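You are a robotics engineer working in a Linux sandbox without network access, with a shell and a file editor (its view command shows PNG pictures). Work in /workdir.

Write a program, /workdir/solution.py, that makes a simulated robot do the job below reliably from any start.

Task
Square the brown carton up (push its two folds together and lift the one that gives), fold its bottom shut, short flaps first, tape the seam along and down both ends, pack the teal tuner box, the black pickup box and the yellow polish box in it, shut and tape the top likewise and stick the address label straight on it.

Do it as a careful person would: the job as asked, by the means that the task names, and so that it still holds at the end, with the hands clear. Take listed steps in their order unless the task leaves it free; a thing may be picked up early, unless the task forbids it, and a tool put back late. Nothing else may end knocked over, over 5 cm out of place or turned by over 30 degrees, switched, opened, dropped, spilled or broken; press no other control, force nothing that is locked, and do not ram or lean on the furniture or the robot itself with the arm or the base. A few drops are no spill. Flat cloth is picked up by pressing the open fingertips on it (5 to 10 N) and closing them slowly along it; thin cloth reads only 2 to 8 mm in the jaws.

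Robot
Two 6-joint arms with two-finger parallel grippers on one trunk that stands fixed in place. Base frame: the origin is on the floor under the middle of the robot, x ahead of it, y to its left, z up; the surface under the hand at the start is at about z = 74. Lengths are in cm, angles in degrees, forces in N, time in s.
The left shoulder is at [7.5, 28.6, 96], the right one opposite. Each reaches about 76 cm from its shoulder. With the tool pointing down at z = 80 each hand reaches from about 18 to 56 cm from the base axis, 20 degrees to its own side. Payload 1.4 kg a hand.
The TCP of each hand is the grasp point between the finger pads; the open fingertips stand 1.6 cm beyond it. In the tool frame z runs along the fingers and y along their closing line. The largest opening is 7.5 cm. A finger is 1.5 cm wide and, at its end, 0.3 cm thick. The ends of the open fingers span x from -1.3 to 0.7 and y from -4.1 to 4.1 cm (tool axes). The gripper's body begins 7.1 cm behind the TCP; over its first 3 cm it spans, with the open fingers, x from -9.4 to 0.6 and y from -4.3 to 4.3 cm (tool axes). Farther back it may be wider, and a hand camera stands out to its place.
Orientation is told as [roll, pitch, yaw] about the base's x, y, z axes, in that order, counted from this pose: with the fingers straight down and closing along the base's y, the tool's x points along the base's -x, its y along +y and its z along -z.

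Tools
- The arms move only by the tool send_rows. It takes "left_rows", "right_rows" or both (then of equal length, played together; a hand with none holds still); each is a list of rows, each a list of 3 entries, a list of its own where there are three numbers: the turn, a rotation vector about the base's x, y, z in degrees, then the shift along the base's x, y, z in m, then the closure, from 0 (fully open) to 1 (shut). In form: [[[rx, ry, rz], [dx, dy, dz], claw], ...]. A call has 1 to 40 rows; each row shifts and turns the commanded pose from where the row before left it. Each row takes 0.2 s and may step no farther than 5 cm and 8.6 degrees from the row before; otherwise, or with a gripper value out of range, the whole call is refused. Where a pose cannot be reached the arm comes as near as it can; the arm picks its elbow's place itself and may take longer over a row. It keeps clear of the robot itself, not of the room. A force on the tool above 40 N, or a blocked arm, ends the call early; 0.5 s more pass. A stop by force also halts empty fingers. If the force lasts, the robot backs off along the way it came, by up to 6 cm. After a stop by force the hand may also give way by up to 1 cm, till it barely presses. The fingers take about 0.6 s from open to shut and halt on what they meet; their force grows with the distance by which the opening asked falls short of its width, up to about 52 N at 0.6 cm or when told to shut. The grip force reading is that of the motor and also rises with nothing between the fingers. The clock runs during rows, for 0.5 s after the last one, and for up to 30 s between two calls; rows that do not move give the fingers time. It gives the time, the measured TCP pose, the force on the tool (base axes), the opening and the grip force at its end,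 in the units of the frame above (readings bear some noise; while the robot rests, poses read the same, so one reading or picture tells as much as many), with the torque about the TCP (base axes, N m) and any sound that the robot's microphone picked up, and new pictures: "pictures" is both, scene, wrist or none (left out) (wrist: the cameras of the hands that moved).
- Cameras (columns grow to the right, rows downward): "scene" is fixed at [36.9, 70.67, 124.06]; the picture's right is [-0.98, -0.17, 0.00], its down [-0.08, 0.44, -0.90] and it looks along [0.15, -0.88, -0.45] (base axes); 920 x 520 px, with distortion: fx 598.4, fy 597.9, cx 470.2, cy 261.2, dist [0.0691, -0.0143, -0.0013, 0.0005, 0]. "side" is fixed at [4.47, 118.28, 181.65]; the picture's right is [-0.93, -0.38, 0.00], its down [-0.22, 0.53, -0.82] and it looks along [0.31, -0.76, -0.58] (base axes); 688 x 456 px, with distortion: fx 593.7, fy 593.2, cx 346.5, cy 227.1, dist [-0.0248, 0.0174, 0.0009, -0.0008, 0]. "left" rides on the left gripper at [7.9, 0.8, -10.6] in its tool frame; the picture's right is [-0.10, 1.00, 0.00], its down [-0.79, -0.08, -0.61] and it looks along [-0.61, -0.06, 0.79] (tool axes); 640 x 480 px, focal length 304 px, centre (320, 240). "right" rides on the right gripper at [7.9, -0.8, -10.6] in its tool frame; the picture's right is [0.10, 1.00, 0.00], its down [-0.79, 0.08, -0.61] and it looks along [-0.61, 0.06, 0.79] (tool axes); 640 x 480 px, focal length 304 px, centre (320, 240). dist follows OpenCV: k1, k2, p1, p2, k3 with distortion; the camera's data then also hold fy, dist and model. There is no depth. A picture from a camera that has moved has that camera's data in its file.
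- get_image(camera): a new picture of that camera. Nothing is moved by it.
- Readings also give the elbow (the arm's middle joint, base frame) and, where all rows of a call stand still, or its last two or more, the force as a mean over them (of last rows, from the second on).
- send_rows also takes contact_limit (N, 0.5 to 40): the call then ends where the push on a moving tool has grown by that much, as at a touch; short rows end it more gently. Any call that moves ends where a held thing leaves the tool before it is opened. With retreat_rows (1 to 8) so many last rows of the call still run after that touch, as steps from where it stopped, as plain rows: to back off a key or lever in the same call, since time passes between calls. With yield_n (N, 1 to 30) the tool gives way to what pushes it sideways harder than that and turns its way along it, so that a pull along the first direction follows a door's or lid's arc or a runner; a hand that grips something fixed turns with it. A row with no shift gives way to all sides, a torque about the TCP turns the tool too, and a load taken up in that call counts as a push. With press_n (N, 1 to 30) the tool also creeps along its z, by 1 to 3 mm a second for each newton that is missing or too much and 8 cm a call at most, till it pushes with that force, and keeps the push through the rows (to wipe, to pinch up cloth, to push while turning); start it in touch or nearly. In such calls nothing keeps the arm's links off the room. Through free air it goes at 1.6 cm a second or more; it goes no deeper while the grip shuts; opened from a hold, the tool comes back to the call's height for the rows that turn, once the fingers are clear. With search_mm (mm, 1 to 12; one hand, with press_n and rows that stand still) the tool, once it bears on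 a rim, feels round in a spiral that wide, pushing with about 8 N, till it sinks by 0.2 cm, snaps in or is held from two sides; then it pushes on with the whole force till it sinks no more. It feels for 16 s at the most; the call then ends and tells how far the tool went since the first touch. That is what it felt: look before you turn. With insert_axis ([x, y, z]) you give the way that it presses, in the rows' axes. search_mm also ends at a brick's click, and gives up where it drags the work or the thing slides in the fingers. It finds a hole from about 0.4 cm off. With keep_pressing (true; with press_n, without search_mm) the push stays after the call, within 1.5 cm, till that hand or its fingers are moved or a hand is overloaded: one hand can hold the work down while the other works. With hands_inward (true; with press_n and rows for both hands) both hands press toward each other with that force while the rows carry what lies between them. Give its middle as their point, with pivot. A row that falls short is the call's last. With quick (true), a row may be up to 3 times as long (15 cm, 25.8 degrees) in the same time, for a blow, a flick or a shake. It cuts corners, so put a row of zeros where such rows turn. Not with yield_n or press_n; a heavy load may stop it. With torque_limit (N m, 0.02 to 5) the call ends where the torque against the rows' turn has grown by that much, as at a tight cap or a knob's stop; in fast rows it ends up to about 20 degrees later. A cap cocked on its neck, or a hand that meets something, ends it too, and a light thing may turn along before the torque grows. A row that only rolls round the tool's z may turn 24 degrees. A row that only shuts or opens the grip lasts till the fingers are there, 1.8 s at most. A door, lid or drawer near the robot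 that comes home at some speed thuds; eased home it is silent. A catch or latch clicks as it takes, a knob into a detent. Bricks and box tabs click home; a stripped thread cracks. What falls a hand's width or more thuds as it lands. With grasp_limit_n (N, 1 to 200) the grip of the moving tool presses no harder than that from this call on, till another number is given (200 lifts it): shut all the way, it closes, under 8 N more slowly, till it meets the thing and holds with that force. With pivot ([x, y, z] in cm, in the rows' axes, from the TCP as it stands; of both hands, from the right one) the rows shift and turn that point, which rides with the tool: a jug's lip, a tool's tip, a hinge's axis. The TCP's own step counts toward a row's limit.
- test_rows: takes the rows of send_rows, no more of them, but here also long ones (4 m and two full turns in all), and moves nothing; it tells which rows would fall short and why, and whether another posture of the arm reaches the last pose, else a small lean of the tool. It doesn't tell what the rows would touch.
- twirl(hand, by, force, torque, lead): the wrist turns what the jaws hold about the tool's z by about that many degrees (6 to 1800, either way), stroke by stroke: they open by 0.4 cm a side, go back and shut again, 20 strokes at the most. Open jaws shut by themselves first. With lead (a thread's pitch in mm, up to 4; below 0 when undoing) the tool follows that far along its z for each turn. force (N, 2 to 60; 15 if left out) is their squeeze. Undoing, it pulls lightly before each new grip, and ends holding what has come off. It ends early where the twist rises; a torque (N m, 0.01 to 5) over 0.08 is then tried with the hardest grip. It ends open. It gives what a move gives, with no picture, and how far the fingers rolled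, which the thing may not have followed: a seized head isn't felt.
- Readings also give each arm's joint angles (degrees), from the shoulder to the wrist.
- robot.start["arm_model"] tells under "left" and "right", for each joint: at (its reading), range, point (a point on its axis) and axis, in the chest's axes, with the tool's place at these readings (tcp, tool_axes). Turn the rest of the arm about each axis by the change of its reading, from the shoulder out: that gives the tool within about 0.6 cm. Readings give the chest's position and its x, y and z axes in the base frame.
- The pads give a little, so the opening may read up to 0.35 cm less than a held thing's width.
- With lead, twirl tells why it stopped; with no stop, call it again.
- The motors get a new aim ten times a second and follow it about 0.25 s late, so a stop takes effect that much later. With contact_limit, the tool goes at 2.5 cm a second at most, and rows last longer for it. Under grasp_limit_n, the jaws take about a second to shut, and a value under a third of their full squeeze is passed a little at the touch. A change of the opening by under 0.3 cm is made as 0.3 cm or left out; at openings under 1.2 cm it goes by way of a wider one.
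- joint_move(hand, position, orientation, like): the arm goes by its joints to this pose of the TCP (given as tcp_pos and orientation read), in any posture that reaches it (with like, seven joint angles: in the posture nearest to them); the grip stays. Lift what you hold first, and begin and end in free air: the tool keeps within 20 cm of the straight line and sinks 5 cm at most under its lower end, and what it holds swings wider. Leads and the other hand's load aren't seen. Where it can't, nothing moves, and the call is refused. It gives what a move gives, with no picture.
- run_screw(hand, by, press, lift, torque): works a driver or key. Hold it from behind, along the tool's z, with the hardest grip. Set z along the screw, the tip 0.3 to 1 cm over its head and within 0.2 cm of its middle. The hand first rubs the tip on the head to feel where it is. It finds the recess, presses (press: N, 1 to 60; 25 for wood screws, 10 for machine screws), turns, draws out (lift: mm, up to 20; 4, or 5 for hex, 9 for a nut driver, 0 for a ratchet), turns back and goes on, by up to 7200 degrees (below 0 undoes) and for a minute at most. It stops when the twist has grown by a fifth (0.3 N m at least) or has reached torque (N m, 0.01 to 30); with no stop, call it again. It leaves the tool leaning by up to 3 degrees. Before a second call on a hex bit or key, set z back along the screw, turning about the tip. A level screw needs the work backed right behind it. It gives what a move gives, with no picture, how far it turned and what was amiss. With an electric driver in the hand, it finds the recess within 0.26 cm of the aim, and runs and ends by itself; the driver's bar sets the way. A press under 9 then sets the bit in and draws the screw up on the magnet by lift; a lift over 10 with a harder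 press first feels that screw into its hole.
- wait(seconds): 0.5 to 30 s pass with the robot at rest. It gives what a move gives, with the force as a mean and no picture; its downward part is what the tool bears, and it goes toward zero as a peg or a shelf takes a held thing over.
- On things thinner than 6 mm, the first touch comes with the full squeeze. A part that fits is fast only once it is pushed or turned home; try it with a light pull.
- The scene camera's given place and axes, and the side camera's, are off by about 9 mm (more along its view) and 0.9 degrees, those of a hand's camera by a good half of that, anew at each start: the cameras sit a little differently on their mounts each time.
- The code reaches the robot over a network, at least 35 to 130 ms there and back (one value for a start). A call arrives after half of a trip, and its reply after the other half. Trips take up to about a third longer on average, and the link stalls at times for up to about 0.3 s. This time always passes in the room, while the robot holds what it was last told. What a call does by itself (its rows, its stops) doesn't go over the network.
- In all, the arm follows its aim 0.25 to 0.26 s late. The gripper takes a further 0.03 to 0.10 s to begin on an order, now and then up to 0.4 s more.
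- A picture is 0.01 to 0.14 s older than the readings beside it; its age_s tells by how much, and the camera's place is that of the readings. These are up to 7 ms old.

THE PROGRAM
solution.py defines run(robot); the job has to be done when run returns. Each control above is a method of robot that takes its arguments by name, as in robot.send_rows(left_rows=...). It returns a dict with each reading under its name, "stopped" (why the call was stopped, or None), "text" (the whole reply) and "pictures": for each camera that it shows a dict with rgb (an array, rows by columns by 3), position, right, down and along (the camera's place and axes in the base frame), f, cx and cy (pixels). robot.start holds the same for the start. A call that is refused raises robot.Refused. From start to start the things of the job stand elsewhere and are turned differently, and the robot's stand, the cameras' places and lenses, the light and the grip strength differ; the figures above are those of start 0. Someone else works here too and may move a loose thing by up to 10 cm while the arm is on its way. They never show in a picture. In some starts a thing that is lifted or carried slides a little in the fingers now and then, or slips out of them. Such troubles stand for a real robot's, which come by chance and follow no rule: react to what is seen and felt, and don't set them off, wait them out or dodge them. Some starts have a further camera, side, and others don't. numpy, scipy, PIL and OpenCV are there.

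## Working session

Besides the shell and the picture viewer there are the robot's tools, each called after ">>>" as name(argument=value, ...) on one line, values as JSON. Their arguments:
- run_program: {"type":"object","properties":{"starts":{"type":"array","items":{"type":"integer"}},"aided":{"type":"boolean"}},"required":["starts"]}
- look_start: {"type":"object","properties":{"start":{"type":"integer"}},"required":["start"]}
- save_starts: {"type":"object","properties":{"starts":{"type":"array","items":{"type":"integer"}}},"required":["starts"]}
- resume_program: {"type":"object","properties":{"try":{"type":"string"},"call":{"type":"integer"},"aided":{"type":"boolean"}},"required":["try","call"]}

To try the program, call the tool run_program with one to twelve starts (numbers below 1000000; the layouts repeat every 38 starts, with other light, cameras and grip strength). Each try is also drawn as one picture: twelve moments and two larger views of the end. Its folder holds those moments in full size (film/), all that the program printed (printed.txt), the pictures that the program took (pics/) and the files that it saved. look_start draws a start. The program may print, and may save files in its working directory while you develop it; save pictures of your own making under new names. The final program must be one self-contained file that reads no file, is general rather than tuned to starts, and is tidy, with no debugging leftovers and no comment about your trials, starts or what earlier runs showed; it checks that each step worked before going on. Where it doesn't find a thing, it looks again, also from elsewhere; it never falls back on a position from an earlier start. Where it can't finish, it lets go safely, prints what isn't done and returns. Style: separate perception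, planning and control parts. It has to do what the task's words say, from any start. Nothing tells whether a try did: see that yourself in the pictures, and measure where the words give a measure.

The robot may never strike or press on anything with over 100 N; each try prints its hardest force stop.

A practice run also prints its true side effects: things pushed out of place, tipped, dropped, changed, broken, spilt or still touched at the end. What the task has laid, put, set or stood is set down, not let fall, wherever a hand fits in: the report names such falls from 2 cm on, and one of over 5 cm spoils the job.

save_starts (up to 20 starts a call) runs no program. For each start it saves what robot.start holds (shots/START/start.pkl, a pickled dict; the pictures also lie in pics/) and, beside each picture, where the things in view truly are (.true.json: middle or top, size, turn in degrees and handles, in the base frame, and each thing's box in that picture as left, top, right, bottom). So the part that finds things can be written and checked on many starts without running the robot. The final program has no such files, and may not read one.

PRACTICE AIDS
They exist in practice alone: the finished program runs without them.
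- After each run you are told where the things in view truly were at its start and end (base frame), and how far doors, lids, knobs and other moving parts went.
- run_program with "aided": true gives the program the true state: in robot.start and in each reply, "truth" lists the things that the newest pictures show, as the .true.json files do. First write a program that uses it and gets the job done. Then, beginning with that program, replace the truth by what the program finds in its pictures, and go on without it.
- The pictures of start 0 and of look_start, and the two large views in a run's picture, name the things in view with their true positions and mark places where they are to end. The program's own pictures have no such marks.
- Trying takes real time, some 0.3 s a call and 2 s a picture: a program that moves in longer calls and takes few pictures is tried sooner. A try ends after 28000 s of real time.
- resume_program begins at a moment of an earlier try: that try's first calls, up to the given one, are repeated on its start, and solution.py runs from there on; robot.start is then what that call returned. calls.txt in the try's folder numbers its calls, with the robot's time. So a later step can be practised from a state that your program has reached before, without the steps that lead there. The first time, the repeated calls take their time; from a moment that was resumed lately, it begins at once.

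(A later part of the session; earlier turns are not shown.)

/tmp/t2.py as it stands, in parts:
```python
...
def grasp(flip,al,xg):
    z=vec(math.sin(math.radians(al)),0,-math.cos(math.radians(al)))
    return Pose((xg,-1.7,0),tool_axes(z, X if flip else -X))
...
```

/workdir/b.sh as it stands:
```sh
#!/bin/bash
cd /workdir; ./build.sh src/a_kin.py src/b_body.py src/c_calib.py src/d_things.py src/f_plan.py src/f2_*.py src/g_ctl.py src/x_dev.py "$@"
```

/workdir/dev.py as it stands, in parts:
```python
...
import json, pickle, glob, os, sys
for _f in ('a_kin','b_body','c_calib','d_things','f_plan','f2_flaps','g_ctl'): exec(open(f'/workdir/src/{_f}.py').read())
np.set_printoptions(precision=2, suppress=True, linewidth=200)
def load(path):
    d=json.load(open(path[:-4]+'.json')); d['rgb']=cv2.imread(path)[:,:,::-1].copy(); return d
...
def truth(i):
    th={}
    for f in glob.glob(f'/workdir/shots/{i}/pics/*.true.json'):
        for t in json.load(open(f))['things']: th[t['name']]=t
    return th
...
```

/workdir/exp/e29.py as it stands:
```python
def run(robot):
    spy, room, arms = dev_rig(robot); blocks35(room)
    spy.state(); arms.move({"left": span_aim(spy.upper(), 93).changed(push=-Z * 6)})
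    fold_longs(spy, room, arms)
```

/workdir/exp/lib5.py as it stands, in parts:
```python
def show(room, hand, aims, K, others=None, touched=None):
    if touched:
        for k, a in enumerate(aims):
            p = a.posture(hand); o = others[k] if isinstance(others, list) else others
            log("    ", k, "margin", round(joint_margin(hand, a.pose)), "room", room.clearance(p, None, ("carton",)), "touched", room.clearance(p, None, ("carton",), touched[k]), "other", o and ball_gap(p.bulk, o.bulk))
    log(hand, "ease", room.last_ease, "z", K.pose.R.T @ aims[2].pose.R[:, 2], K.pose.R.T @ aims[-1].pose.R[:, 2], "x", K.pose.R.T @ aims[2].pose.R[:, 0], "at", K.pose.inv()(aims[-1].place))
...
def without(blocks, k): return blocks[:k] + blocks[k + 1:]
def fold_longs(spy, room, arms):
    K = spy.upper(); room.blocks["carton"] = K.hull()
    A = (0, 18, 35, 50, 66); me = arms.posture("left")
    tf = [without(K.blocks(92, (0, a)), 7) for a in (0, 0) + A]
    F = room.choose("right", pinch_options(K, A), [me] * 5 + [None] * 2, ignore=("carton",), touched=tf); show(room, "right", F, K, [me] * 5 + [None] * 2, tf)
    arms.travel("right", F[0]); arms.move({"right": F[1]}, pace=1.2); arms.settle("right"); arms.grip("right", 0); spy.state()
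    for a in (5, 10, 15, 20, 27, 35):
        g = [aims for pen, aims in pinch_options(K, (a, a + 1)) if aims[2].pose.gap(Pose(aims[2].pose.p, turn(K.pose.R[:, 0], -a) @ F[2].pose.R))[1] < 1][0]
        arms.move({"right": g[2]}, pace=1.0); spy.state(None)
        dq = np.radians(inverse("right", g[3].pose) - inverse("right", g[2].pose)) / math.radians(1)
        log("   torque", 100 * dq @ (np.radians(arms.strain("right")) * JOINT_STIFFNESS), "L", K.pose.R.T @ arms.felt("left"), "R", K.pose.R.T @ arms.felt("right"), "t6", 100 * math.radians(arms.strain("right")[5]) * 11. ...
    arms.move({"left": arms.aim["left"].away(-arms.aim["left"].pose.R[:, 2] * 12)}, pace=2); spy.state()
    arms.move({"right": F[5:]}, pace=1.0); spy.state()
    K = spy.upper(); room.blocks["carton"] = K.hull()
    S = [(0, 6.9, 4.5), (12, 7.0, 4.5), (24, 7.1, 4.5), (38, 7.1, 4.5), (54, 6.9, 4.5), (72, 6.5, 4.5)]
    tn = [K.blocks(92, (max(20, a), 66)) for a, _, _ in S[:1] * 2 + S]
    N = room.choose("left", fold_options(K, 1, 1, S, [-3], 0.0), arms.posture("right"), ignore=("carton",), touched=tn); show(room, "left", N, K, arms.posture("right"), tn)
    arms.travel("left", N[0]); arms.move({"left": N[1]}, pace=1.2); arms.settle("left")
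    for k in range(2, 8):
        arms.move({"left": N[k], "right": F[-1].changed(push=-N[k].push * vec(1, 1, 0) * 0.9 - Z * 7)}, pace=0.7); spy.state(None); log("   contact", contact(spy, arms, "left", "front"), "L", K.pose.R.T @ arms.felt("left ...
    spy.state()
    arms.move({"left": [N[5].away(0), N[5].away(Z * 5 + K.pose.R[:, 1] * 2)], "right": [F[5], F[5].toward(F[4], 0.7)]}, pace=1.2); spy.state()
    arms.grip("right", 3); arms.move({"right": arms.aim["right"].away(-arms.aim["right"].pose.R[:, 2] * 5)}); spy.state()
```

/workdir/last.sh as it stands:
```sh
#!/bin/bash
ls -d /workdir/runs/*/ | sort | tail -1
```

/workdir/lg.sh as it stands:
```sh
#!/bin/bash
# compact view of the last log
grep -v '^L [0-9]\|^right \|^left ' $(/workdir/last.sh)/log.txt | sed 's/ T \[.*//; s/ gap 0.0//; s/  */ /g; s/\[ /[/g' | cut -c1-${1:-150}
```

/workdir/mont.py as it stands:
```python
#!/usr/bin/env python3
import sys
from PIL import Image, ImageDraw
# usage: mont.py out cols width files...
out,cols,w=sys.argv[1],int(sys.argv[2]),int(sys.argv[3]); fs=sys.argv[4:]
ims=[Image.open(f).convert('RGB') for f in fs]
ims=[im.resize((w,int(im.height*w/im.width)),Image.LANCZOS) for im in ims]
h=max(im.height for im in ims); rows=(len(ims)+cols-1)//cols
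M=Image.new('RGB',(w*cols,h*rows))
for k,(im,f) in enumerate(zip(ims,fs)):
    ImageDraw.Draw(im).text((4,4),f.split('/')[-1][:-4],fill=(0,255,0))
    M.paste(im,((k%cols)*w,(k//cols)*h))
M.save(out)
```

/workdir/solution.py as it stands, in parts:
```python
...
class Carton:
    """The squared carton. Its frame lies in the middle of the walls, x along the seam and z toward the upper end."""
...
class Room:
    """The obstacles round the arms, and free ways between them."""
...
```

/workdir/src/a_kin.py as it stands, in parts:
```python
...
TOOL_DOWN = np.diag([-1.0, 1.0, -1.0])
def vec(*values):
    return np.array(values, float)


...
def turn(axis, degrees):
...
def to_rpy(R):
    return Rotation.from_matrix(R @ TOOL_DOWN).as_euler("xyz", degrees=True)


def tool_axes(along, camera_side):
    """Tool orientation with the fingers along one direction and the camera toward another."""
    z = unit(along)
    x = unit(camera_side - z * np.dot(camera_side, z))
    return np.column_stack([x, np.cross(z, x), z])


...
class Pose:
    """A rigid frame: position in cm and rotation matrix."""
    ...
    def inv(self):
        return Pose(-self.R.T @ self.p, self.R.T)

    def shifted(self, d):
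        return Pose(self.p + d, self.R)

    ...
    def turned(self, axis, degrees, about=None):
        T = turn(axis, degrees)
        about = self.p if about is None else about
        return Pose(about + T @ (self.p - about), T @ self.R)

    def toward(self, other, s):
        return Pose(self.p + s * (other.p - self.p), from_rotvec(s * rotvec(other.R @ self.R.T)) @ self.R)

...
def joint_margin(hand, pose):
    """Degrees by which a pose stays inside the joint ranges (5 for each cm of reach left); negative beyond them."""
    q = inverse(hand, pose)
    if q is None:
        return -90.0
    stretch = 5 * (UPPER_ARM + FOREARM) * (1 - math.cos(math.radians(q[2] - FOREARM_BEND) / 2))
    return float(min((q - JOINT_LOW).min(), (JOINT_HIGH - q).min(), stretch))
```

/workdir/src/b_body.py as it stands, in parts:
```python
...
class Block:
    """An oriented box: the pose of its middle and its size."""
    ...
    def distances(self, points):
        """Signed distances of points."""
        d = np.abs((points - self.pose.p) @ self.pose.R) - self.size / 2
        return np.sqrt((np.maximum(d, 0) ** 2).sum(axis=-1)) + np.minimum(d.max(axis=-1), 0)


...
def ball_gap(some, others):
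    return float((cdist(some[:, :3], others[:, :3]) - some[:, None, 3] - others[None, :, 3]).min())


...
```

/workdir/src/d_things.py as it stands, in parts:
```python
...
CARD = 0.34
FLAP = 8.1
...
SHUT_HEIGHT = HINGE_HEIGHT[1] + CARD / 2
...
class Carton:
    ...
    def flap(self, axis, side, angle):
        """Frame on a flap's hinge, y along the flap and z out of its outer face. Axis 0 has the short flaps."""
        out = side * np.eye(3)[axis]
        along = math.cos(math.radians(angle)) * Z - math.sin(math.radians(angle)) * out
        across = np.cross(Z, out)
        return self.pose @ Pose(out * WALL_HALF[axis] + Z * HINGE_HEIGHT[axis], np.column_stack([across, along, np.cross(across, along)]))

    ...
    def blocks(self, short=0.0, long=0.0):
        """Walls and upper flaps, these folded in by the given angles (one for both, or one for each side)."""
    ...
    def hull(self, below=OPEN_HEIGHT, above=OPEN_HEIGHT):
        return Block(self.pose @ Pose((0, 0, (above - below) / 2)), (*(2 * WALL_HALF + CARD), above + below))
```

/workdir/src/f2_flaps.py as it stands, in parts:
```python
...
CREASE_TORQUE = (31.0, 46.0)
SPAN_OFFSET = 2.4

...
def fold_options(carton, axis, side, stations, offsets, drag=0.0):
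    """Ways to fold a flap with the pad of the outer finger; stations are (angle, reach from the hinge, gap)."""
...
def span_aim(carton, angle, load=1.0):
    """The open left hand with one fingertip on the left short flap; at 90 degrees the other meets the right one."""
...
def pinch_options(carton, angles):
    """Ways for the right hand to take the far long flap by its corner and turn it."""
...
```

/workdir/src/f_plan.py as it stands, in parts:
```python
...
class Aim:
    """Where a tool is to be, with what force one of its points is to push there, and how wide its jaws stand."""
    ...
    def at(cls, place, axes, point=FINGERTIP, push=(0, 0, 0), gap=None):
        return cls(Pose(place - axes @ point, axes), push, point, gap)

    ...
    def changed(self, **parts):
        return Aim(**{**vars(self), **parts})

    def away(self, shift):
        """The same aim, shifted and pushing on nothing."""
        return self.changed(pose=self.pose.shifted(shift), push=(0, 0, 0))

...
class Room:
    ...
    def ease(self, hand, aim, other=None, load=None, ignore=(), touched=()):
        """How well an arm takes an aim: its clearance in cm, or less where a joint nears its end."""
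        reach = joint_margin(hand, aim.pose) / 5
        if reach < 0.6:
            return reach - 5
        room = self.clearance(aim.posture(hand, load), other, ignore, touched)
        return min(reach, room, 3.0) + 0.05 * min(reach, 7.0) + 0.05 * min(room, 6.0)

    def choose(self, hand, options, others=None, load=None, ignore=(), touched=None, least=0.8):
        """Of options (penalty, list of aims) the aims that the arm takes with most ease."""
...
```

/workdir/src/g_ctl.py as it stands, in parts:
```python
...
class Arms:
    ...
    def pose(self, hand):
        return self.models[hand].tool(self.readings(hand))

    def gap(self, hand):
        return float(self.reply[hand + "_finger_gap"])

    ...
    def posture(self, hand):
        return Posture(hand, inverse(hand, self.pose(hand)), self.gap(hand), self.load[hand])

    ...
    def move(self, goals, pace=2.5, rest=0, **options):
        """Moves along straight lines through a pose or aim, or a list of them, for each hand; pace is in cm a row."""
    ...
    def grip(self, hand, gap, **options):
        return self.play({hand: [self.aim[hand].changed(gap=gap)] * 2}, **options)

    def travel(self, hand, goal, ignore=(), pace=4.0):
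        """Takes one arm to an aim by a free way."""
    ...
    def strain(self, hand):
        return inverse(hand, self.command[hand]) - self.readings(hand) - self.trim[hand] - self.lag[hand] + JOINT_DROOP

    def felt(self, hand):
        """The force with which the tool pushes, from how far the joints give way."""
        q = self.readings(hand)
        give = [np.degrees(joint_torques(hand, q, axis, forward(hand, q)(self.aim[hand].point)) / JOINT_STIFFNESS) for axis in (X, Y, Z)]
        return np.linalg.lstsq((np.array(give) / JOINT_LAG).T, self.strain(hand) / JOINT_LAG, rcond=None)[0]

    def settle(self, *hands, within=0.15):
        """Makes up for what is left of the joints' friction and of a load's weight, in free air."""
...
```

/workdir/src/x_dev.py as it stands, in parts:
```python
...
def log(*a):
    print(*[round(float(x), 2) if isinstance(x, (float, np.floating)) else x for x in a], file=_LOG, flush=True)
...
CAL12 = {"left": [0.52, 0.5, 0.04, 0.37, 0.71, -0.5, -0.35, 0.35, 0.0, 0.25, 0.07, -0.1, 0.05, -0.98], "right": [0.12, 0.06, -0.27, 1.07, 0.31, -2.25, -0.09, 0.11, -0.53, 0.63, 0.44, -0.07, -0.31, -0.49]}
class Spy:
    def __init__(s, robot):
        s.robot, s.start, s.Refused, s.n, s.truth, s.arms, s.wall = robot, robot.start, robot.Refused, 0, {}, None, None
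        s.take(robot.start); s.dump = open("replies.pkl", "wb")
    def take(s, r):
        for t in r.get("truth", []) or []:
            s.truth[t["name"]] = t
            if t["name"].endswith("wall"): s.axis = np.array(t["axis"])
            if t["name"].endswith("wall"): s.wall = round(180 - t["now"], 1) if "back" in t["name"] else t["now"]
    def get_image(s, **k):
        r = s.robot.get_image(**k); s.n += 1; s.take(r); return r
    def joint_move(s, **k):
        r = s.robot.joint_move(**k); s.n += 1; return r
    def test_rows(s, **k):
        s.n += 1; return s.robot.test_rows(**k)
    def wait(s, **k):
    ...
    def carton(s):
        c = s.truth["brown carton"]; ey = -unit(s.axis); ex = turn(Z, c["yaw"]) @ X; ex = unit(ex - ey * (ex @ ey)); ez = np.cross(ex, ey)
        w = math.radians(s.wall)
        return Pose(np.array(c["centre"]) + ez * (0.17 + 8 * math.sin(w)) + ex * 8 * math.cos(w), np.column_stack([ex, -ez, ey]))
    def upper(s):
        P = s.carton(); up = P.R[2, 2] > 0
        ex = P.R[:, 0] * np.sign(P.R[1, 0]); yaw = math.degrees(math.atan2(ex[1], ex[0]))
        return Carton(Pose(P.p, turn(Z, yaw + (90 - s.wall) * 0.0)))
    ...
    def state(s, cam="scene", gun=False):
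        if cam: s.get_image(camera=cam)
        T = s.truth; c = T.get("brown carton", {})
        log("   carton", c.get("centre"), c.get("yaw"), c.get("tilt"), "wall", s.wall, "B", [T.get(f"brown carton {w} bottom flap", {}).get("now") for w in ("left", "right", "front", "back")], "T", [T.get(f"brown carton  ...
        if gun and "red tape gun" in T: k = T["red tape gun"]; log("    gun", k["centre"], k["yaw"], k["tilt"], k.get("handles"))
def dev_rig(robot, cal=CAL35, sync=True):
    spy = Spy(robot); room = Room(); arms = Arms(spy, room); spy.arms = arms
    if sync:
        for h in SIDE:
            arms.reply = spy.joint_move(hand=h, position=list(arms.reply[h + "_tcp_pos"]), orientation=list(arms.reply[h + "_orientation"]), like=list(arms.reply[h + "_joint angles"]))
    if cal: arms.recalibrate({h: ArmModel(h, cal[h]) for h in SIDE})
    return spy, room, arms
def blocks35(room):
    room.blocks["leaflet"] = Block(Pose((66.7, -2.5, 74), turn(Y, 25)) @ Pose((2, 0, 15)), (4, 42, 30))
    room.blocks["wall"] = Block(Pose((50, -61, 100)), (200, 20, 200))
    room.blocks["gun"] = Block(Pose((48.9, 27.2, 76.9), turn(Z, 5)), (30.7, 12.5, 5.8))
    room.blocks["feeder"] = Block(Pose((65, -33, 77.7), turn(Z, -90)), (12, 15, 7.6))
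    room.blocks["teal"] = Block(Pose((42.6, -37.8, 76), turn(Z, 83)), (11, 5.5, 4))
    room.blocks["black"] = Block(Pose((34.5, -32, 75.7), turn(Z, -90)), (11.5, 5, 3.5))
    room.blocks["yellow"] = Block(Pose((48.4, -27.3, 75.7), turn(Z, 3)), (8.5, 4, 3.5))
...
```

View /tmp/m.png

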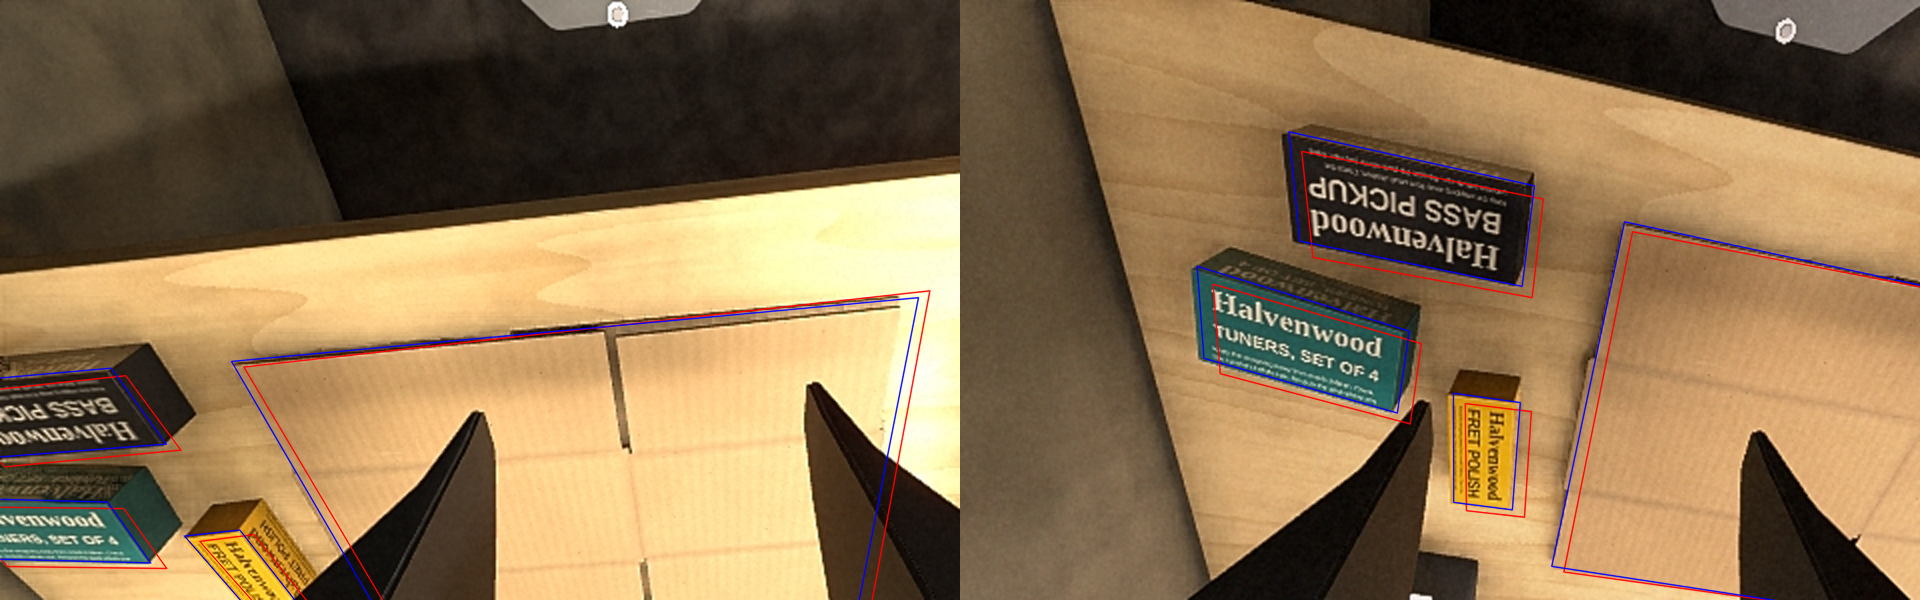

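```bash
cd /workdir; cat >> src/d_things.py <<'EOF'


ROLL = vec(3.7, 0.9, 0.0)
ROLLER = vec(14.15, -5.05, 0.0)
ROLLER_RADIUS = 1.2
GUN_WIDTH = 5.8
HANDLE_Y = -1.7
GUN_BALLS = np.array([(*(ROLL + turn(Z, a) @ X * 3.3 + Z * z), 2.1) for a in range(0, 360, 45) for z in (-1, 1)]
                     + [(x, HANDLE_Y, 0, 1.7) for x in (-14, -11.5, -9, -6.5, -4)]
                     + [(x, y, z, 1.3) for x, y in ((14.15, -5.05), (12.7, -2.8), (10.5, -4)) for z in (-1.6, 1.6)])


def gun_blocks(gun):
    """The tape gun's roll, nose and handle. Its frame has x toward the nose and z up as it lies."""
    return [Block(gun @ Pose(ROLL), (10, 10, GUN_WIDTH)), Block(gun @ Pose((11.5, -3.9, 0)), (7.8, 4.8, GUN_WIDTH)),
            Block(gun @ Pose((-8.3, HANDLE_Y, 0)), (14.2, 2.1, 3.6))]
EOF
cat >> src/f2_flaps.py <<'EOF'


def fin_options(carton, angles):
    """Ways for the shut right hand to lay the edge of its fin across the seam, taking the far long flap down with it."""
    tip = vec(-1.3, 0, 1.6)
    for along, swing, roll in itertools.product((3, 5, 7), (95, 80, 65), (0, -15, -30)):
        axes = carton.pose.R @ turn(Z, swing) @ turn(X, roll) @ turn(Y, 2) @ tool_axes(X - Z, X + Z)
        edge = tip + vec(-1.7, 0, -2.4) / math.sin(math.radians(swing))
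        aims = []
        for angle in angles:
            force = CREASE_TORQUE[1] / FLAP * np.interp(angle, (36, 66), (0, 0.85))
            place = carton.flap(1, -1, angle)(along, FLAP, CARD / 2)
            aims.append(Aim.at(place, axes, edge, -Z * force, 0.0))
        hold = Aim.at(aims[-1].pose(tip) * vec(1, 1, 0) + Z * carton.pose(0, 0, SHUT_HEIGHT)[2], axes, tip, -Z * HOLD_FORCE, 0.0)
        yield abs(swing - 85) / 60 + abs(roll) / 40 + (7 - along) / 8, [aims[0].away(Z * 2)] + aims + [hold]
EOF
sed -i 's/^SPAN_OFFSET = 2.4/SPAN_OFFSET = 2.4\nHOLD_FORCE = 15.0/' src/f2_flaps.py
cat > src/f2_gun.py <<'EOF'


# ---------------------------------------------------------------- planning: the tape gun

def handle_grasp(along, pitch, camera):
    """The tool's pose in the gun's frame, with the hand's camera toward the nose (1) or the handle's end (-1)."""
    return Pose((along, HANDLE_Y, -0.5), tool_axes(turn(Y, -pitch) @ -Z, X * camera))


TAPING_GRASP = handle_grasp(-6.0, 10, 1)


def gun_load(grasp):
    return np.column_stack([grasp.inv()(GUN_BALLS[:, :3]), GUN_BALLS[:, 3]])


def swing_poses(start, goal, count=6):
    """Poses of the lying gun on the way from one pose to another, turning about its roll."""
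    hub = Pose(ROLL)
    return [(start @ hub).toward(goal @ hub, k / (count - 1)) @ hub.inv() for k in range(count)]


def swing_options(poses):
    for along, pitch in itertools.product((-7.5, -9.0, -10.5), (0, -10, -20, -30)):
        aims = [Aim(pose @ handle_grasp(along, pitch, -1), gap=0.0) for pose in poses]
        first, last = aims[0].changed(gap=6.0), aims[-1].changed(gap=6.0)
        yield abs(pitch + 10) / 40 + abs(along + 9) / 10, [first.away(Z * 6), first] + aims + [last, last.away(Z * 6)]


def gun_on(carton, along, height, handle):
    """The gun with its roller at a place over the seam and its handle raised by an angle from the way it goes."""
    nose = turn(Y, -handle) @ -X
    axes = carton.pose.R @ np.column_stack([nose, np.cross(Y, nose), Y])
    return Pose(carton.pose(along, 0, height) - axes @ ROLLER, axes)
EOF
python3 - <<'EOF'
s=open('/workdir/src/x_dev.py').read()
s=s.replace('''        for t in r.get("truth", []) or []:
''','''        for t in r.get("truth", []) or []:
            t = dict(t)
            if not t.get("moved"):
                t["moved"] = True
                for k in ("centre", "pivot"):
                    if k in t: t[k] = FRAME(vec(*t[k])).round(1).tolist()
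                if "axis" in t: t["axis"] = (FRAME.R @ t["axis"]).tolist()
                if "handles" in t: t["handles"] = FRAME(np.array(t["handles"], float)).round(1).tolist()
                if "yaw" in t: t["yaw"] = round(t["yaw"] + FRAME.yaw, 1)
''')
s=s.replace("class Spy:","FRAME = Pose().turned(Z, -1.1, vec(6, 0, 0)).shifted(vec(0, -0.15, 0))\nclass Spy:")
s=s.replace('''    room.blocks["gun"] = Block(Pose((48.9, 27.2, 76.9), turn(Z, 5)), (30.7, 12.5, 5.8))\n''','''    room.blocks["gun"] = Block(FRAME @ Pose((48.9, 27.2, 76.9), turn(Z, 5)), (30.7, 12.5, 5.8))\n''')
open('/workdir/src/x_dev.py','w').write(s)
s=open('/workdir/exp/lib5.py').read()
s=s[:s.index('def fold_longs')]+'''def fold_longs(spy, room, arms):
    K = spy.upper(); room.blocks["carton"] = K.hull()
    A = (0, 18, 35, 50, 66); me = arms.posture("left")
    tf = [without(K.blocks(92, (0, a)), 7) for a in (0, 0) + A]
    F = room.choose("right", pinch_options(K, A), [me] * 5 + [None] * 2, ignore=("carton",), touched=tf); show(room, "right", F, K)
    arms.travel("right", F[0]); arms.move({"right": F[1]}, pace=1.2); arms.settle("right"); arms.grip("right", 0)
    arms.move({"right": F[3:5]}, pace=1.0)
    arms.move({"left": arms.aim["left"].away(-arms.aim["left"].pose.R[:, 2] * 12)}, pace=2)
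    arms.move({"right": F[5:]}, pace=1.0); spy.state()
    K = spy.upper(); room.blocks["carton"] = K.hull()
    S = [(0, 6.9, 4.5), (12, 7.0, 4.5), (24, 7.0, 4.5), (38, 7.0, 4.5), (56, 6.8, 4.5), (74, 6.5, 4.5), (91, 6.2, 4.5)]
    tn = [K.blocks(92, (max(20, a), 66 if a < 50 else 46)) for a, _, _ in S[:1] * 2 + S]
    N = room.choose("left", fold_options(K, 1, 1, S, [-3]), [arms.posture("right")] * 6 + [F[5].posture("right")] * 3, ignore=("carton",), touched=tn); show(room, "left", N, K)
    arms.travel("left", N[0]); arms.move({"left": N[1]}, pace=1.2); arms.settle("left")
    back = [F[6]] * 4 + [F[5], F[5].toward(F[4], 0.3), F[5].toward(F[4], 0.7)]
    arms.move({"left": N[2:], "right": [r.changed(push=-l.push * vec(1, 1, 0) * 0.9 - Z * 6 * (k < 5)) for k, (l, r) in enumerate(zip(N[2:], back))]}, pace=0.8); spy.state()
    arms.grip("right", 3); arms.move({"right": arms.aim["right"].away(-arms.aim["right"].pose.R[:, 2] * 5)}); spy.state()
    K = spy.upper(); room.blocks["carton"] = K.hull()
    B = (28, 40, 55, 70, 87)
    th = [without(K.blocks(92, (90, a)), 7) for a in B[:1] + B] + [[]]
    H = room.choose("right", fin_options(K, B), arms.posture("left"), ignore=("carton",), touched=th[:-2] + [[], []]); show(room, "right", H, K)
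    arms.travel("right", H[0]); arms.move({"right": H[1]}); arms.settle("right")
    arms.move({"right": H[2:-1]}, pace=0.8); spy.state()
    arms.move({"right": H[-1], "left": arms.aim["left"].away(Z * 0.3)}, pace=0.6); arms.move({"left": arms.aim["left"].away(Z * 8 + K.pose.R[:, 1] * 3)}); spy.state()
    log("R tip in K", spy.upper().pose.inv()(arms.pose("right")(-1.3, 0, 1.6)), "felt", K.pose.R.T @ arms.felt("right"))
def set_gun(room, gun):
    for k in ("gun", "gun0", "gun1", "gun2"): room.blocks.pop(k, None)
    if gun is not None: room.blocks.update({f"gun{k}": b for k, b in enumerate(gun_blocks(gun))})
GUNS = ("gun0", "gun1", "gun2")
def swing_gun(spy, room, arms, goal):
    gun = spy.gun(); set_gun(room, gun); poses = swing_poses(gun, goal)
    log("gun clear of carton", [round(min(room.blocks["carton"].distances(p(GUN_BALLS[:, :3])) - GUN_BALLS[:, 3]), 1) for p in poses])
    A = room.choose("left", swing_options(poses), arms.posture("right"), ignore=GUNS, touched=[gun_blocks(p)[:2] for p in poses[:1] * 2 + poses + poses[-1:] * 2])
    log("swing ease", room.last_ease, to_rpy(A[1].pose.R), gun.inv()(A[1].pose.p))
    arms.travel("left", A[0]); arms.move({"left": A[1]}, pace=1.5); arms.settle("left"); arms.grip("left", 0); spy.state("left", gun=True)
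    arms.move({"left": A[3:-2]}, pace=1.5); arms.grip("left", 6); arms.move({"left": A[-1]}); spy.state(gun=True); set_gun(room, spy.gun())
def take_gun(spy, room, arms):
    gun = spy.gun(); set_gun(room, gun); g = Aim(gun @ TAPING_GRASP, gap=6.0)
    log("take ease", room.ease("left", g, arms.posture("right"), None, GUNS, gun_blocks(gun)[:2]), joint_margin("left", g.pose))
    arms.travel("left", g.away(Z * 6)); arms.move({"left": g}, pace=1.5); arms.settle("left"); arms.grip("left", 0); spy.state("left", gun=True)
    set_gun(room, None); arms.load["left"] = gun_load(TAPING_GRASP)
    for dz in (1.5, 3, 3):
        arms.move({"left": arms.aim["left"].away(Z * dz)}, pace=1.0); spy.state(gun=True); log("felt", arms.felt("left"), arms.strain("left"))
    spy.state("left")
'''
open('/workdir/exp/lib5.py','w').write(s)
open('/workdir/exp/e29.py','w').write('''def run(robot):
    spy, room, arms = dev_rig(robot); blocks35(room)
    spy.state(); arms.move({"left": span_aim(spy.upper(), 93).changed(push=-Z * 6)})
    fold_longs(spy, room, arms)
    room.blocks["carton"] = spy.upper().hull(above=5.5)
    swing_gun(spy, room, arms, Pose((38, 25.5, 76.9), turn(Z, 52)) @ Pose(-ROLL)); take_gun(spy, room, arms)
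''')
EOF
sed -i "s/'f2_flaps'/'f2_flaps','f2_gun'/" dev.py
./b.sh exp/lib5.py exp/e29.py; python3 mock.py runs/050_start35 20 ; grep "ease\|clear\|in K" /tmp/mock/log.txt
```

```text
right ease 1.86 z [ 0.98  0.   -0.17] [ 0.98 -0.16 -0.07] x [-0.17  0.   -0.98] at [-9.4  -2.14  7.78]
left ease 2.87 z [-0.21 -0.4  -0.89] [-0.21 -0.6  -0.77] x [-0.98  0.08  0.19] at [-3.    1.97  5.16]Traceback (most recent call last):
  File "/workdir/mock.py", line 36, in <module>
    t = time.time(); R = Robot(); G['run'](R); print('mock ok; robot time', round(R.r['t'] - r['t']), 'cpu', round(time.time() - t))
                                  ~~~~~~~~^^^
  File "/workdir/solution.py", line 1036, in run
    fold_longs(spy, room, arms)
    ~~~~~~~~~~^^^^^^^^^^^^^^^^^
  File "/workdir/solution.py", line 1009, in fold_longs
    H = room.choose("right", fin_options(K, B), arms.posture("left"), ignore=("carton",), touched=th[:-2] + [[], []]); show(room, "right", H, K)
  File "/workdir/solution.py", line 569, in choose
    raise Trouble(f"the {hand} hand has no room to work")
<run_path>.Trouble: the right hand has no room to work
```

```bash
cd /workdir; cat > /tmp/p2.py <<'EOF'
import runpy,sys
G=runpy.run_path('/workdir/solution.py'); globals().update(G)
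room=Room(); K=Carton(Pose((42,.2,87.2),turn(Z,38)))
B = (28, 40, 55, 70, 87)
for (pen,aims),key in zip(fin_options(K,B),itertools.product((3, 5, 7), (95, 80, 65), (0, -15, -30))):
    print(key,[round(joint_margin("right",a.pose)) for a in aims])
EOF
python3 /tmp/p2.py
```

```text
(3, 95, 0) [-90, -90, -90, -90, -90, -90, -90]
(3, 95, -15) [-90, -90, -90, -90, 1, 9, 8]
(3, 95, -30) [4, 10, 15, 21, 26, 31, 31]
(3, 80, 0) [-90, -90, -90, -8, 2, 9, 9]
(3, 80, -15) [7, 13, 18, 23, 29, 31, 31]
(3, 80, -30) [32, 36, 35, 33, 31, 31, 31]
(3, 65, 0) [7, 13, 14, 12, 10, 9, 9]
(3, 65, -15) [17, 17, 14, 12, 11, 10, 10]
(3, 65, -30) [17, 17, 16, 14, 12, 12, 12]
(5, 95, 0) [-90, -90, -90, -90, -90, -90, -90]
(5, 95, -15) [-90, -90, -90, -90, -90, -4, -90]
(5, 95, -30) [-90, 2, 7, 12, 18, 22, 22]
(5, 80, 0) [-90, -90, -90, -90, -90, 0, -1]
(5, 80, -15) [-3, 5, 9, 15, 20, 25, 24]
(5, 80, -30) [24, 28, 33, 32, 31, 30, 30]
(5, 65, 0) [-3, 5, 10, 11, 10, 9, 9]
(5, 65, -15) [16, 16, 14, 12, 10, 9, 9]
(5, 65, -30) [17, 17, 15, 13, 12, 11, 11]
(7, 95, 0) [-90, -90, -90, -90, -90, -90, -90]
(7, 95, -15) [-90, -90, -90, -90, -90, -90, -90]
(7, 95, -30) [-90, -90, -90, 4, 9, 13, 13]
(7, 80, 0) [-90, -90, -90, -90, -90, -90, -90]
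(7, 80, -15) [-90, -90, 1, 6, 11, 16, 15]
(7, 80, -30) [15, 20, 24, 30, 30, 29, 29]
(7, 65, 0) [-90, -90, 1, 6, 9, 8, 8]
(7, 65, -15) [14, 15, 13, 11, 10, 9, 9]
(7, 65, -30) [16, 16, 14, 13, 12, 11, 11]
```

```bash
cd /workdir; python3 - <<'EOF'
s=open('/workdir/src/f2_flaps.py').read()
s=s[:s.index('def fin_options')]+'''def fin_options(carton):
    """Ways for the shut right hand to press both long flaps down with the edge of its fin, laid across the seam."""
    tip = vec(-1.3, 0, 1.6)
    stations = ((4.2, 9.0, 0), (4.2, 6.3, 1), (3.8, 4.0, 6), (3.4, 2.0, 9), (3.0, 0.0, HOLD_FORCE))
    for along, swing, roll in itertools.product((3, 5, 7), (95, 80, 65), (0, -15, -30)):
        axes = carton.pose.R @ turn(Z, swing) @ turn(X, roll) @ turn(Y, 2) @ tool_axes(X - Z, X + Z)
        aims = [Aim.at(carton.pose(along, across, SHUT_HEIGHT + height), axes, tip, -Z * force, 0.0) for across, height, force in stations]
        yield abs(swing - 85) / 60 + abs(roll) / 40 + (7 - along) / 8, aims
'''
open('/workdir/src/f2_flaps.py','w').write(s)
s=open('/workdir/exp/lib5.py').read()
a=s.index('    arms.grip("right", 3)'); b=s.index('    log("R tip in K"')
s=s[:a]+'''    arms.move({"left": [a.away(0) for a in N[7:4:-1]] + [N[5].away(Z * 4 + K.pose.R[:, 1] * 2)]}, pace=1.5)
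    arms.grip("right", 3); arms.move({"right": arms.aim["right"].away(-arms.aim["right"].pose.R[:, 2] * 5)}); spy.state()
    arms.travel("left", Aim(Pose((32, 24, 100), TOOL_DOWN), gap=6.0))
    K = spy.upper(); room.blocks["carton"] = K.hull(above=12)
    H = room.choose("right", fin_options(K), arms.posture("left"), ignore=("carton",)); show(room, "right", H, K)
    arms.travel("right", H[0]); arms.settle("right")
    for h in H[1:]: arms.move({"right": h}, pace=0.8); spy.state(None)
    spy.state()
'''+s[b:]
open('/workdir/exp/lib5.py','w').write(s)
EOF
./b.sh exp/lib5.py exp/e29.py; python3 mock.py runs/050_start35 20 ; grep "ease\|clear\|in K" /tmp/mock/log.txt
```

```text
right ease 1.86 z [ 0.98  0.   -0.17] [ 0.98 -0.16 -0.07] x [-0.17  0.   -0.98] at [-9.4  -2.14  7.78]
left ease 2.87 z [-0.21 -0.4  -0.89] [-0.21 -0.6  -0.77] x [-0.98  0.08  0.19] at [-3.    1.97  5.16]
right ease 3.58 z [ 0.48  0.61 -0.63] [ 0.48  0.61 -0.63] x [-0.21  0.78  0.59] at [7.   3.   5.27]
R tip in K [5.83 1.12 1.12] felt [-0.19 -0.27 -0.03]Traceback (most recent call last):
  File "/workdir/mock.py", line 36, in <module>
    t = time.time(); R = Robot(); G['run'](R); print('mock ok; robot time', round(R.r['t'] - r['t']), 'cpu', round(time.time() - t))
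                                  ~~~~~~~~^^^
  File "/workdir/solution.py", line 1033, in run
    swing_gun(spy, room, arms, Pose((38, 25.5, 76.9), turn(Z, 52)) @ Pose(-ROLL)); take_gun(spy, room, arms)
    ~~~~~~~~~^^^^^^^^^^^^^^^^^^^^^^^^^^^^^^^^^^^^^^^^^^^^^^^^^^^^^^^^^^^^^^^^^^^^
  File "/workdir/solution.py", line 1014, in swing_gun
    gun = spy.gun(); set_gun(room, gun); poses = swing_poses(gun, goal)
  File "/workdir/solution.py", line 928, in gun
    k = s.truth["red tape gun"]; return Pose(k["centre"], turn(Z, k["yaw"]))
        ~~~~~~~^^^^^^^^^^^^^^^^
KeyError: 'red tape gun'
```

```bash
cd /workdir; grep -l "gun" runs/*/log.txt | head; grep -h "gun" runs/*/log.txt | head -5; for f in shots/35/pics/*.true.json; do echo $f $(grep -c "tape gun" $f); done; n=0; for i in $(seq 0 37); do grep -l "tape gun" shots/$i/pics/*.true.json | sed 's/.*000_//; s/.true.json//' | tr '\n' ','; echo -n " "; done
```

```text
runs/005_start35/log.txt
runs/032_start35/log.txt
    red tape gun [48.9, 27.2, 76.9] 5.0 0 [[39.7, 24.7, 76.9]]
    red tape gun [48.9, 27.2, 76.9] 5.0 0 [[39.7, 24.7, 76.9]]
    red tape gun [48.9, 27.2, 76.9] 5.0 0 [[39.7, 24.7, 76.9]]
    red tape gun [48.9, 27.2, 76.9] 5.0 0 [[39.7, 24.7, 76.9]]
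    red tape gun [48.9, 27.2, 76.9] 5.0 0 [[39.7, 24.7, 76.9]]
shots/35/pics/000_left.true.json 1
shots/35/pics/000_right.true.json 1
shots/35/pics/000_scene.true.json 1
shots/35/pics/000_side.true.json 1
 left,right,scene,side, left,right,scene,side,    left,right,scene,side, left,right,scene,side, left,right,scene,side, left,right,scene,side,  left,right,scene,side, left,right,scene,side,   left,right,scene,side, left,right,scene,side,            left,right,scene,side,  left,right,scene,side, left,right,scene,side,    left,right,scene,side, left,right,scene,side, left,right,scene,side, 
```

```bash
cd /workdir; python3 - <<'EOF'
s=open('/workdir/src/x_dev.py').read()
s=s.replace("        s.take(robot.start); s.dump",'''        s.take({"truth": [dict(name="red tape gun", centre=[48.9, 27.2, 76.9], yaw=5.0, tilt=0)]}); s.take(robot.start); s.dump''')
s=s.replace('''k["tilt"], k.get("handles"))''','''k["tilt"], k.get("handles"), "(seen)" if s.seen else "(old)")''')
s=s.replace('''        for t in r.get("truth", []) or []:
            t = dict(t)''','''        if r.get("truth"): s.seen = any("gun" in t["name"] for t in r["truth"])
        for t in r.get("truth", []) or []:
            t = dict(t)''')
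open('/workdir/src/x_dev.py','w').write(s)
s=open('/workdir/exp/lib5.py').read()
s=s.replace('''spy.state(gun=True); set_gun(room, spy.gun())''','''spy.state("left", gun=True); spy.state(gun=True)
    if spy.gun().gap(goal)[1] > 20: log("gun not seen"); spy.truth["red tape gun"].update(centre=goal.p, yaw=goal.yaw)
    set_gun(room, spy.gun())''')
open('/workdir/exp/lib5.py','w').write(s)
EOF
./b.sh exp/lib5.py exp/e29.py; python3 mock.py runs/050_start35 20 ; grep "ease\|clear\|in K" /tmp/mock/log.txt | tail -3
```

```text
mock ok; robot time 71 cpu 9
gun clear of carton [np.float64(9.3), np.float64(8.2), np.float64(7.7), np.float64(7.9), np.float64(7.4), np.float64(6.1)]
swing ease 1.19 [0.  0.  3.9] [-9.  -1.7 -0.5]
take ease -0.96 29.46
```

```bash
cd /workdir; cat >> src/x_dev.py <<'EOF'
def why(room, hand, aim, other=None, load=None, touched=()):
    p = aim.posture(hand, load); pts, rad = p.outline[:, :3], p.outline[:, 3]
    g = {n: (b.distances(pts) - rad) for n, b in list(room.blocks.items()) + list(enumerate(touched))}
    g = {n: (round(float(d.min()), 1), int(d.argmin())) for n, d in g.items() if d.min() < 3}
    return dict(g, margin=round(joint_margin(hand, aim.pose)), own=round(ball_gap(p.front, p.upper_arm) - 1.5, 1), other=other and round(ball_gap(p.bulk, other.bulk), 1))
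EOF
sed -i 's/joint_margin("left", g.pose))$/why(room, "left", g, arms.posture("right")), len(FINGER_OUTLINE), len(HOUSING))/' exp/lib5.py; ./b.sh exp/lib5.py exp/e29.py; python3 mock.py runs/050_start35 20 ; grep "take" /tmp/mock/log.txt | tail -3
```

```text
mock ok; robot time 71 cpu 11
take ease -0.96 {'table': (0.6, 0), 'carton': (-1.2, 303), 'gun2': (1.9, 41), 'margin': 29, 'own': 19.2, 'other': 7.1} 160 142
```

```bash
cd /workdir; sed -i 's/Pose((38, 25.5, 76.9), turn(Z, 52))/Pose((37, 27, 76.9), turn(Z, 47))/' exp/e29.py; ./b.sh exp/lib5.py exp/e29.py; python3 mock.py runs/050_start35 20 ; grep "take\|swing" /tmp/mock/log.txt | tail -3
```

```text
mock ok; robot time 70 cpu 8
swing ease 1.19 [0.  0.  3.9] [-9.  -1.7 -0.5]
take ease 0.87 {'table': (0.6, 0), 'carton': (2.0, 303), 'gun2': (1.9, 68), 'margin': 24, 'own': 16.9, 'other': 9.3} 160 142
```

>>> resume_program(try="runs/050_start35", call=98, aided=true)

```text
start 35: the program ran to its end; ended at 210 s after 53 calls; force stops 0; side effects: post carton front bottom is still touched; post gun is still touched; post carton back bottom is still touched; picture: runs/054_start35/film.png
truly, at the start (base frame, cm): brown carton middle [46.5, 5.5, 74.2], turned -90.0 degrees; teal tuner box middle [42.6, -37.8, 76.0], turned 83.0 degrees; brown carton inside top [42.0, 5.5, 82.3], turned -90.0 degrees; black pickup box middle [34.5, -32.0, 75.7], turned -90.0 degrees; yellow polish box middle [48.4, -27.3, 75.7], turned 3.0 degrees; address label middle [63.5, -33.0, 81.5], turned -90.0 degrees; brown carton front bottom flap middle [37.4, 5.5, 74.2], turned to 0.0 degrees (shut 90.0, open 0.0); brown carton left bottom flap middle [37.8, 8.5, 74.8], turned to 0.0 degrees (shut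 90.0, open 0.0); brown carton back bottom flap middle [37.4, -10.5, 75.1], turned to 0.0 degrees (shut 90.0, open 0.0); brown carton left wall middle [46.5, 8.5, 74.8], turned to 2.0 degrees (shut 90.0, open 0.0); brown carton back wall middle [46.5, -10.5, 75.1], turned to 178.0 degrees (shut 90.0, open 0.0); brown carton back top flap middle [55.6, -10.5, 75.1], turned to 0.0 degrees (shut 90.0, open 0.0); brown carton left top flap middle [55.2, 8.5, 74.8], turned to 0.0 degrees (shut 90.0, open 0.0); brown carton front top flap middle [55.6, 5.5, 74.2], turned to 0.0 degrees (shut 90.0, open 0.0); red tape gun middle [48.9, 27.2, 76.9], turned 5.0 degrees; label feeder middle [66.1, -33.0, 77.7], turned -90.0 degrees
truly, at the end (base frame, cm): brown carton middle [36.7, 6.4, 87.1], turned -142.0 degrees; teal tuner box middle [42.6, -37.8, 76.0], turned 83.0 degrees; brown carton inside top [41.8, 0.0, 91.6], turned -142.0 degrees; black pickup box middle [34.5, -32.0, 75.7], turned -90.0 degrees; yellow polish box middle [48.5, -28.6, 75.7], turned -1.0 degrees; address label middle [63.5, -33.0, 81.5], turned -90.0 degrees; brown carton left bottom flap middle [47.4, 4.4, 91.9], turned to 89.1 degrees (shut 90.0, open 0.0); brown carton front bottom flap middle [39.2, 3.2, 92.9], turned to 80.9 degrees (shut 90.0, open 0.0); brown carton back bottom flap middle [44.4, -3.3, 92.9], turned to 80.5 degrees (shut 90.0, open 0.0); red tape gun middle [34.2, 24.1, 83.8], turned 48.0 degrees; brown carton left wall middle [50.6, 6.9, 87.1], turned to 90.0 degrees (shut 90.0, open 0.0); brown carton right bottom flap middle [36.2, -4.4, 91.9], turned to 89.2 degrees (shut 90.0, open 0.0); brown carton back wall middle [46.8, -6.4, 87.1], turned to 90.0 degrees (shut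 90.0, open 0.0); brown carton front top flap middle [36.7, 6.4, 78.0], turned to 0.9 degrees (shut 90.0, open 0.0); brown carton left top flap middle [50.5, 6.8, 78.4], turned to 1.1 degrees (shut 90.0, open 0.0); brown carton back top flap middle [46.7, -6.3, 78.0], turned to 3.3 degrees (shut 90.0, open 0.0)
truly, parts that move: brown carton front bottom flap turns from 90 (shut) to 0 (open) degrees: 0 at the start, -1.5 to 86.7 on the way, 80.9 at the end; brown carton left bottom flap turns from 90 (shut) to 0 (open) degrees: 0 at the start, 0 to 94.4 on the way, 89.1 at the end; brown carton back bottom flap turns from 90 (shut) to 0 (open) degrees: 0 at the start, -1.5 to 80.5 on the way, 80.5 at the end; brown carton left wall turns from 90 (shut) to 0 (open) degrees: 2 at the start, 2 to 90 on the way, 90 at the end; brown carton back wall turns from 90 (shut) to 0 (open) degrees: 178 at the start, 90 to 178 on the way, 90 at the end; brown carton back top flap turns from 90 (shut) to 0 (open) degrees: 0 at the start, -1.2 to 3.3 on the way, 3.3 at the end; brown carton left top flap turns from 90 (shut) to 0 (open) degrees: 0 at the start, 0 to 1.2 on the way, 1.1 at the end; brown carton front top flap turns from 90 (shut) to 0 (open) degrees: 0 at the start, 0 to 5.1 on the way, 0.9 at the end
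```

```bash
cd /workdir; ./lg.sh | grep -v 'margin' | tail -58; ls $(./last.sh)/pics/*.png | xargs -n1 basename | tr '\n' ' '
```

```text
 carton [37.1, 5.7, 87.2] -143.1 90 wall 88.7 B [87.5, 88.7, -1.4, 64.1]
#15 t147 l tip [33.53 3.2 103.7 ] [-24. 11. 32.] F [-4. 1. -2.] gap 4.51 
#16 t148 l tip [33.83 2.99 100.45] [-24. 11. 32.] F [4. -2. 1.] gap 4.51 
#17 t148 l tip [33.81 3.07 100.26] [-24. 11. 32.] F [3. -1. 1.] gap 4.51 
#18 t154 l tip [39.08 -3.51 94.19] [-40. 9. 30.] F [3. -3. 4.] gap 4.46 
#18 t154 r tip [38.1 -9.05 97.21] [-79. -50. 113.] F [1. -0. -0.] gap 0.26 
 carton [36.9, 5.8, 87.1] -142.1 90 wall 88.8 B [89.6, 89.4, 86.7, 39.1]
#20 t156 l tip [36.07 0.14 103.1 ] [-30. 10. 31.] F [0. -0. -2.] gap 4.51 
#21 t158 r tip [38.11 -9.18 97.05] [-78. -50. 112.] F [-1. -0. -0.] gap 2.95 
#22 t158 r tip [34.04 -11.82 97.62] [-77. -49. 112.] F [2. 0. 1.] gap 2.95 
 carton [36.8, 5.7, 87.1] -143.1 90 wall 89.8 B [86.3, 86.0, 39.7, 36.9]
#24 t162 l tip [32.18 24.02 98.58] [-0. 0. 0.] F [-1. -0. 1.] gap 6.0 
#25 t176 r tip [57.69 -17.63 128.54] [-102. -47. 133.] F [-4. -0. -3.] 
#26 t181 r tip [42.5 5.94 102.16] [20. 41. -50.] F [-5. -2. -2.] 
#27 t182 r tip [42.67 6.12 102.04] [20. 41. -49.] F [-7. -3. -2.] 
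#28 t183 r tip [42.76 6.04 99.23] [20. 41. -50.] F [6. 2. 2.] 
 carton [36.8, 5.7, 87.1] -143.1 90 wall 89.8 B [86.2, 86.0, 39.7, 37.9]
#29 t185 r tip [43.08 5.61 97.28] [20. 41. -50.] F [-6. -4. 7.] 
 carton [36.4, 6.1, 87.1] -143.1 90 wall 89.9 B [87.2, 87.2, 50.7, 50.2]
#30 t186 r tip [43.5 5.16 94.52] [20. 40. -50.] F [3. 0. 8.] 
 carton [36.5, 6.1, 87.1] -143.1 90 wall 89.9 B [88.7, 88.7, 72.7, 72.2]
#31 t187 r tip [43.81 4.54 92.66] [19. 38. -51.] F [-3. -1. 27.] 
 carton [36.8, 5.7, 87.1] -143.1 90 wall 89.9 B [89.1, 89.1, 80.7, 80.4]
 carton [36.8, 5.7, 87.1] -143.1 90 wall 89.9 B [89.1, 89.1, 80.7, 80.4]
R tip in K [4.95 2.24 4.95] felt [1.24 3.18 -13.8 ]
gun clear of carton [np.float64(10.1), np.float64(9.3), np.float64(9.2), np.float64(9.6), np.float64(10.1), np.float64(9.4)]
swing ease 1.19 [0. 0. 3.9] [-9. -1.7 -0.5]
#33 t189 l tip [40.82 24.05 80.87] [-0. -0. 4.] F [-1. -1. 1.] gap 6.0 
#34 t190 l tip [40.89 24.05 74.87] [-0. -0. 4.] F [0. -0. 2.] gap 6.0 
#35 t192 l tip [40.9 24.07 74.81] [-0. -0. 4.] F [0. -1. 2.] gap 2.18 
 carton [36.8, 5.7, 87.1] -143.1 90 wall 90.0 B [89.1, 89.2, 80.8, 80.4]
 gun [49.4, 26.4, 76.9] 3.9 0 [[40.2, 24.0, 76.9]] (seen)
#37 t194 l tip [30.59 16.11 74.9 ] [-0. -0. 46.] F [4. 1. -0.] gap 2.18 
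#38 t196 l tip [30.38 16.16 74.8 ] [-0. 0. 47.] F [2. -0. -1.] gap 5.98 
#39 t197 l tip [30.3 16.07 80.89] [-0. 0. 47.] F [-2. 0. -2.] gap 5.98 
 carton [36.8, 5.7, 87.1] -143.1 90 wall 90.0 B [89.1, 89.2, 80.8, 80.4]
 gun [35.3, 23.8, 76.9] 46.9 0 [[30.1, 15.8, 76.9]] (seen)
 carton [36.8, 5.7, 87.1] -143.1 90 wall 90.0 B [89.1, 89.2, 80.8, 80.4]
 gun [35.3, 23.8, 76.9] 46.9 0 [[30.1, 15.8, 76.9]] (seen)
#42 t203 l tip [32.55 18.35 80.81] [0. 10. -133.] F [1. -1. -1.] gap 5.98 
#43 t204 l tip [32.48 18.35 74.94] [0. 10. -133.] F [-0. 0. 1.] gap 5.98 
#44 t205 l tip [32.47 18.3 74.79] [0. 10. -133.] F [-1. 2. 2.] gap 5.98 
#45 t206 l tip [32.53 18.25 74.82] [0. 10. -133.] F [0. 2. 4.] gap 2.18 
 carton [36.8, 5.7, 87.1] -143.1 90 wall 90.0 B [89.1, 89.2, 80.8, 80.5]
 gun [35.3, 23.8, 76.9] 46.9 0 [[30.1, 15.9, 76.9]] (seen)
#47 t208 l tip [32.08 17.78 75.97] [0. 8. -134.] F [1. 0. -5.] gap 2.18 
 carton [36.8, 5.7, 87.1] -143.1 90 wall 90.0 B [89.1, 89.2, 80.8, 80.5]
 gun [34.8, 23.4, 77.8] 46.9 2 [[29.6, 15.4, 78.1]] (seen)
felt [-0.29 0.35 5.48] [-0.02 -0.03 -0.24 0.38 1.87 0.39]
#49 t209 l tip [32.07 17.77 78.94] [0. 8. -134.] F [-0. 0. -7.] gap 2.18 
 carton [36.8, 5.7, 87.1] -143.1 90 wall 90.0 B [89.1, 89.2, 80.8, 80.5]
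 gun [34.8, 23.4, 80.7] 46.9 2 [[29.6, 15.4, 81.1]] (seen)
felt [-0.46 0.22 6.26] [0.02 -0.04 -0.24 0.37 1.97 0.43]
#51 t210 l tip [31.98 17.81 81.97] [0. 8. -134.] F [0. -0. -8.] gap 2.18 
 carton [36.8, 5.7, 87.1] -143.1 90 wall 90.0 B [89.1, 89.2, 80.9, 80.5]
 gun [34.7, 23.4, 83.8] 46.9 2 [[29.5, 15.5, 84.1]] (seen)
felt [0.07 0.33 5.3 ] [-0.04 0.15 -0.37 0.2 1.97 0.37]
 carton [36.8, 5.7, 87.1] -143.1 90 wall 90.0 B [89.1, 89.2, 80.9, 80.5]
125_left.png 128_scene.png 141_scene.png 147_scene.png 151_scene.png 162_scene.png 166_left.png 171_left.png 172_scene.png 177_left.png 180_scene.png 182_scene.png 184_scene.png 185_left.png 
```

```bash
cd /workdir; d=$(./last.sh); python3 mont.py /tmp/m.png 2 800 $d/pics/162_scene.png $d/pics/171_left.png $d/pics/184_scene.png $d/pics/185_left.png; tail -3 $d/calls.txt
```

```text
149 209.9 s send_rows
150 210.0 s get_image
151 210.0 s get_image
```

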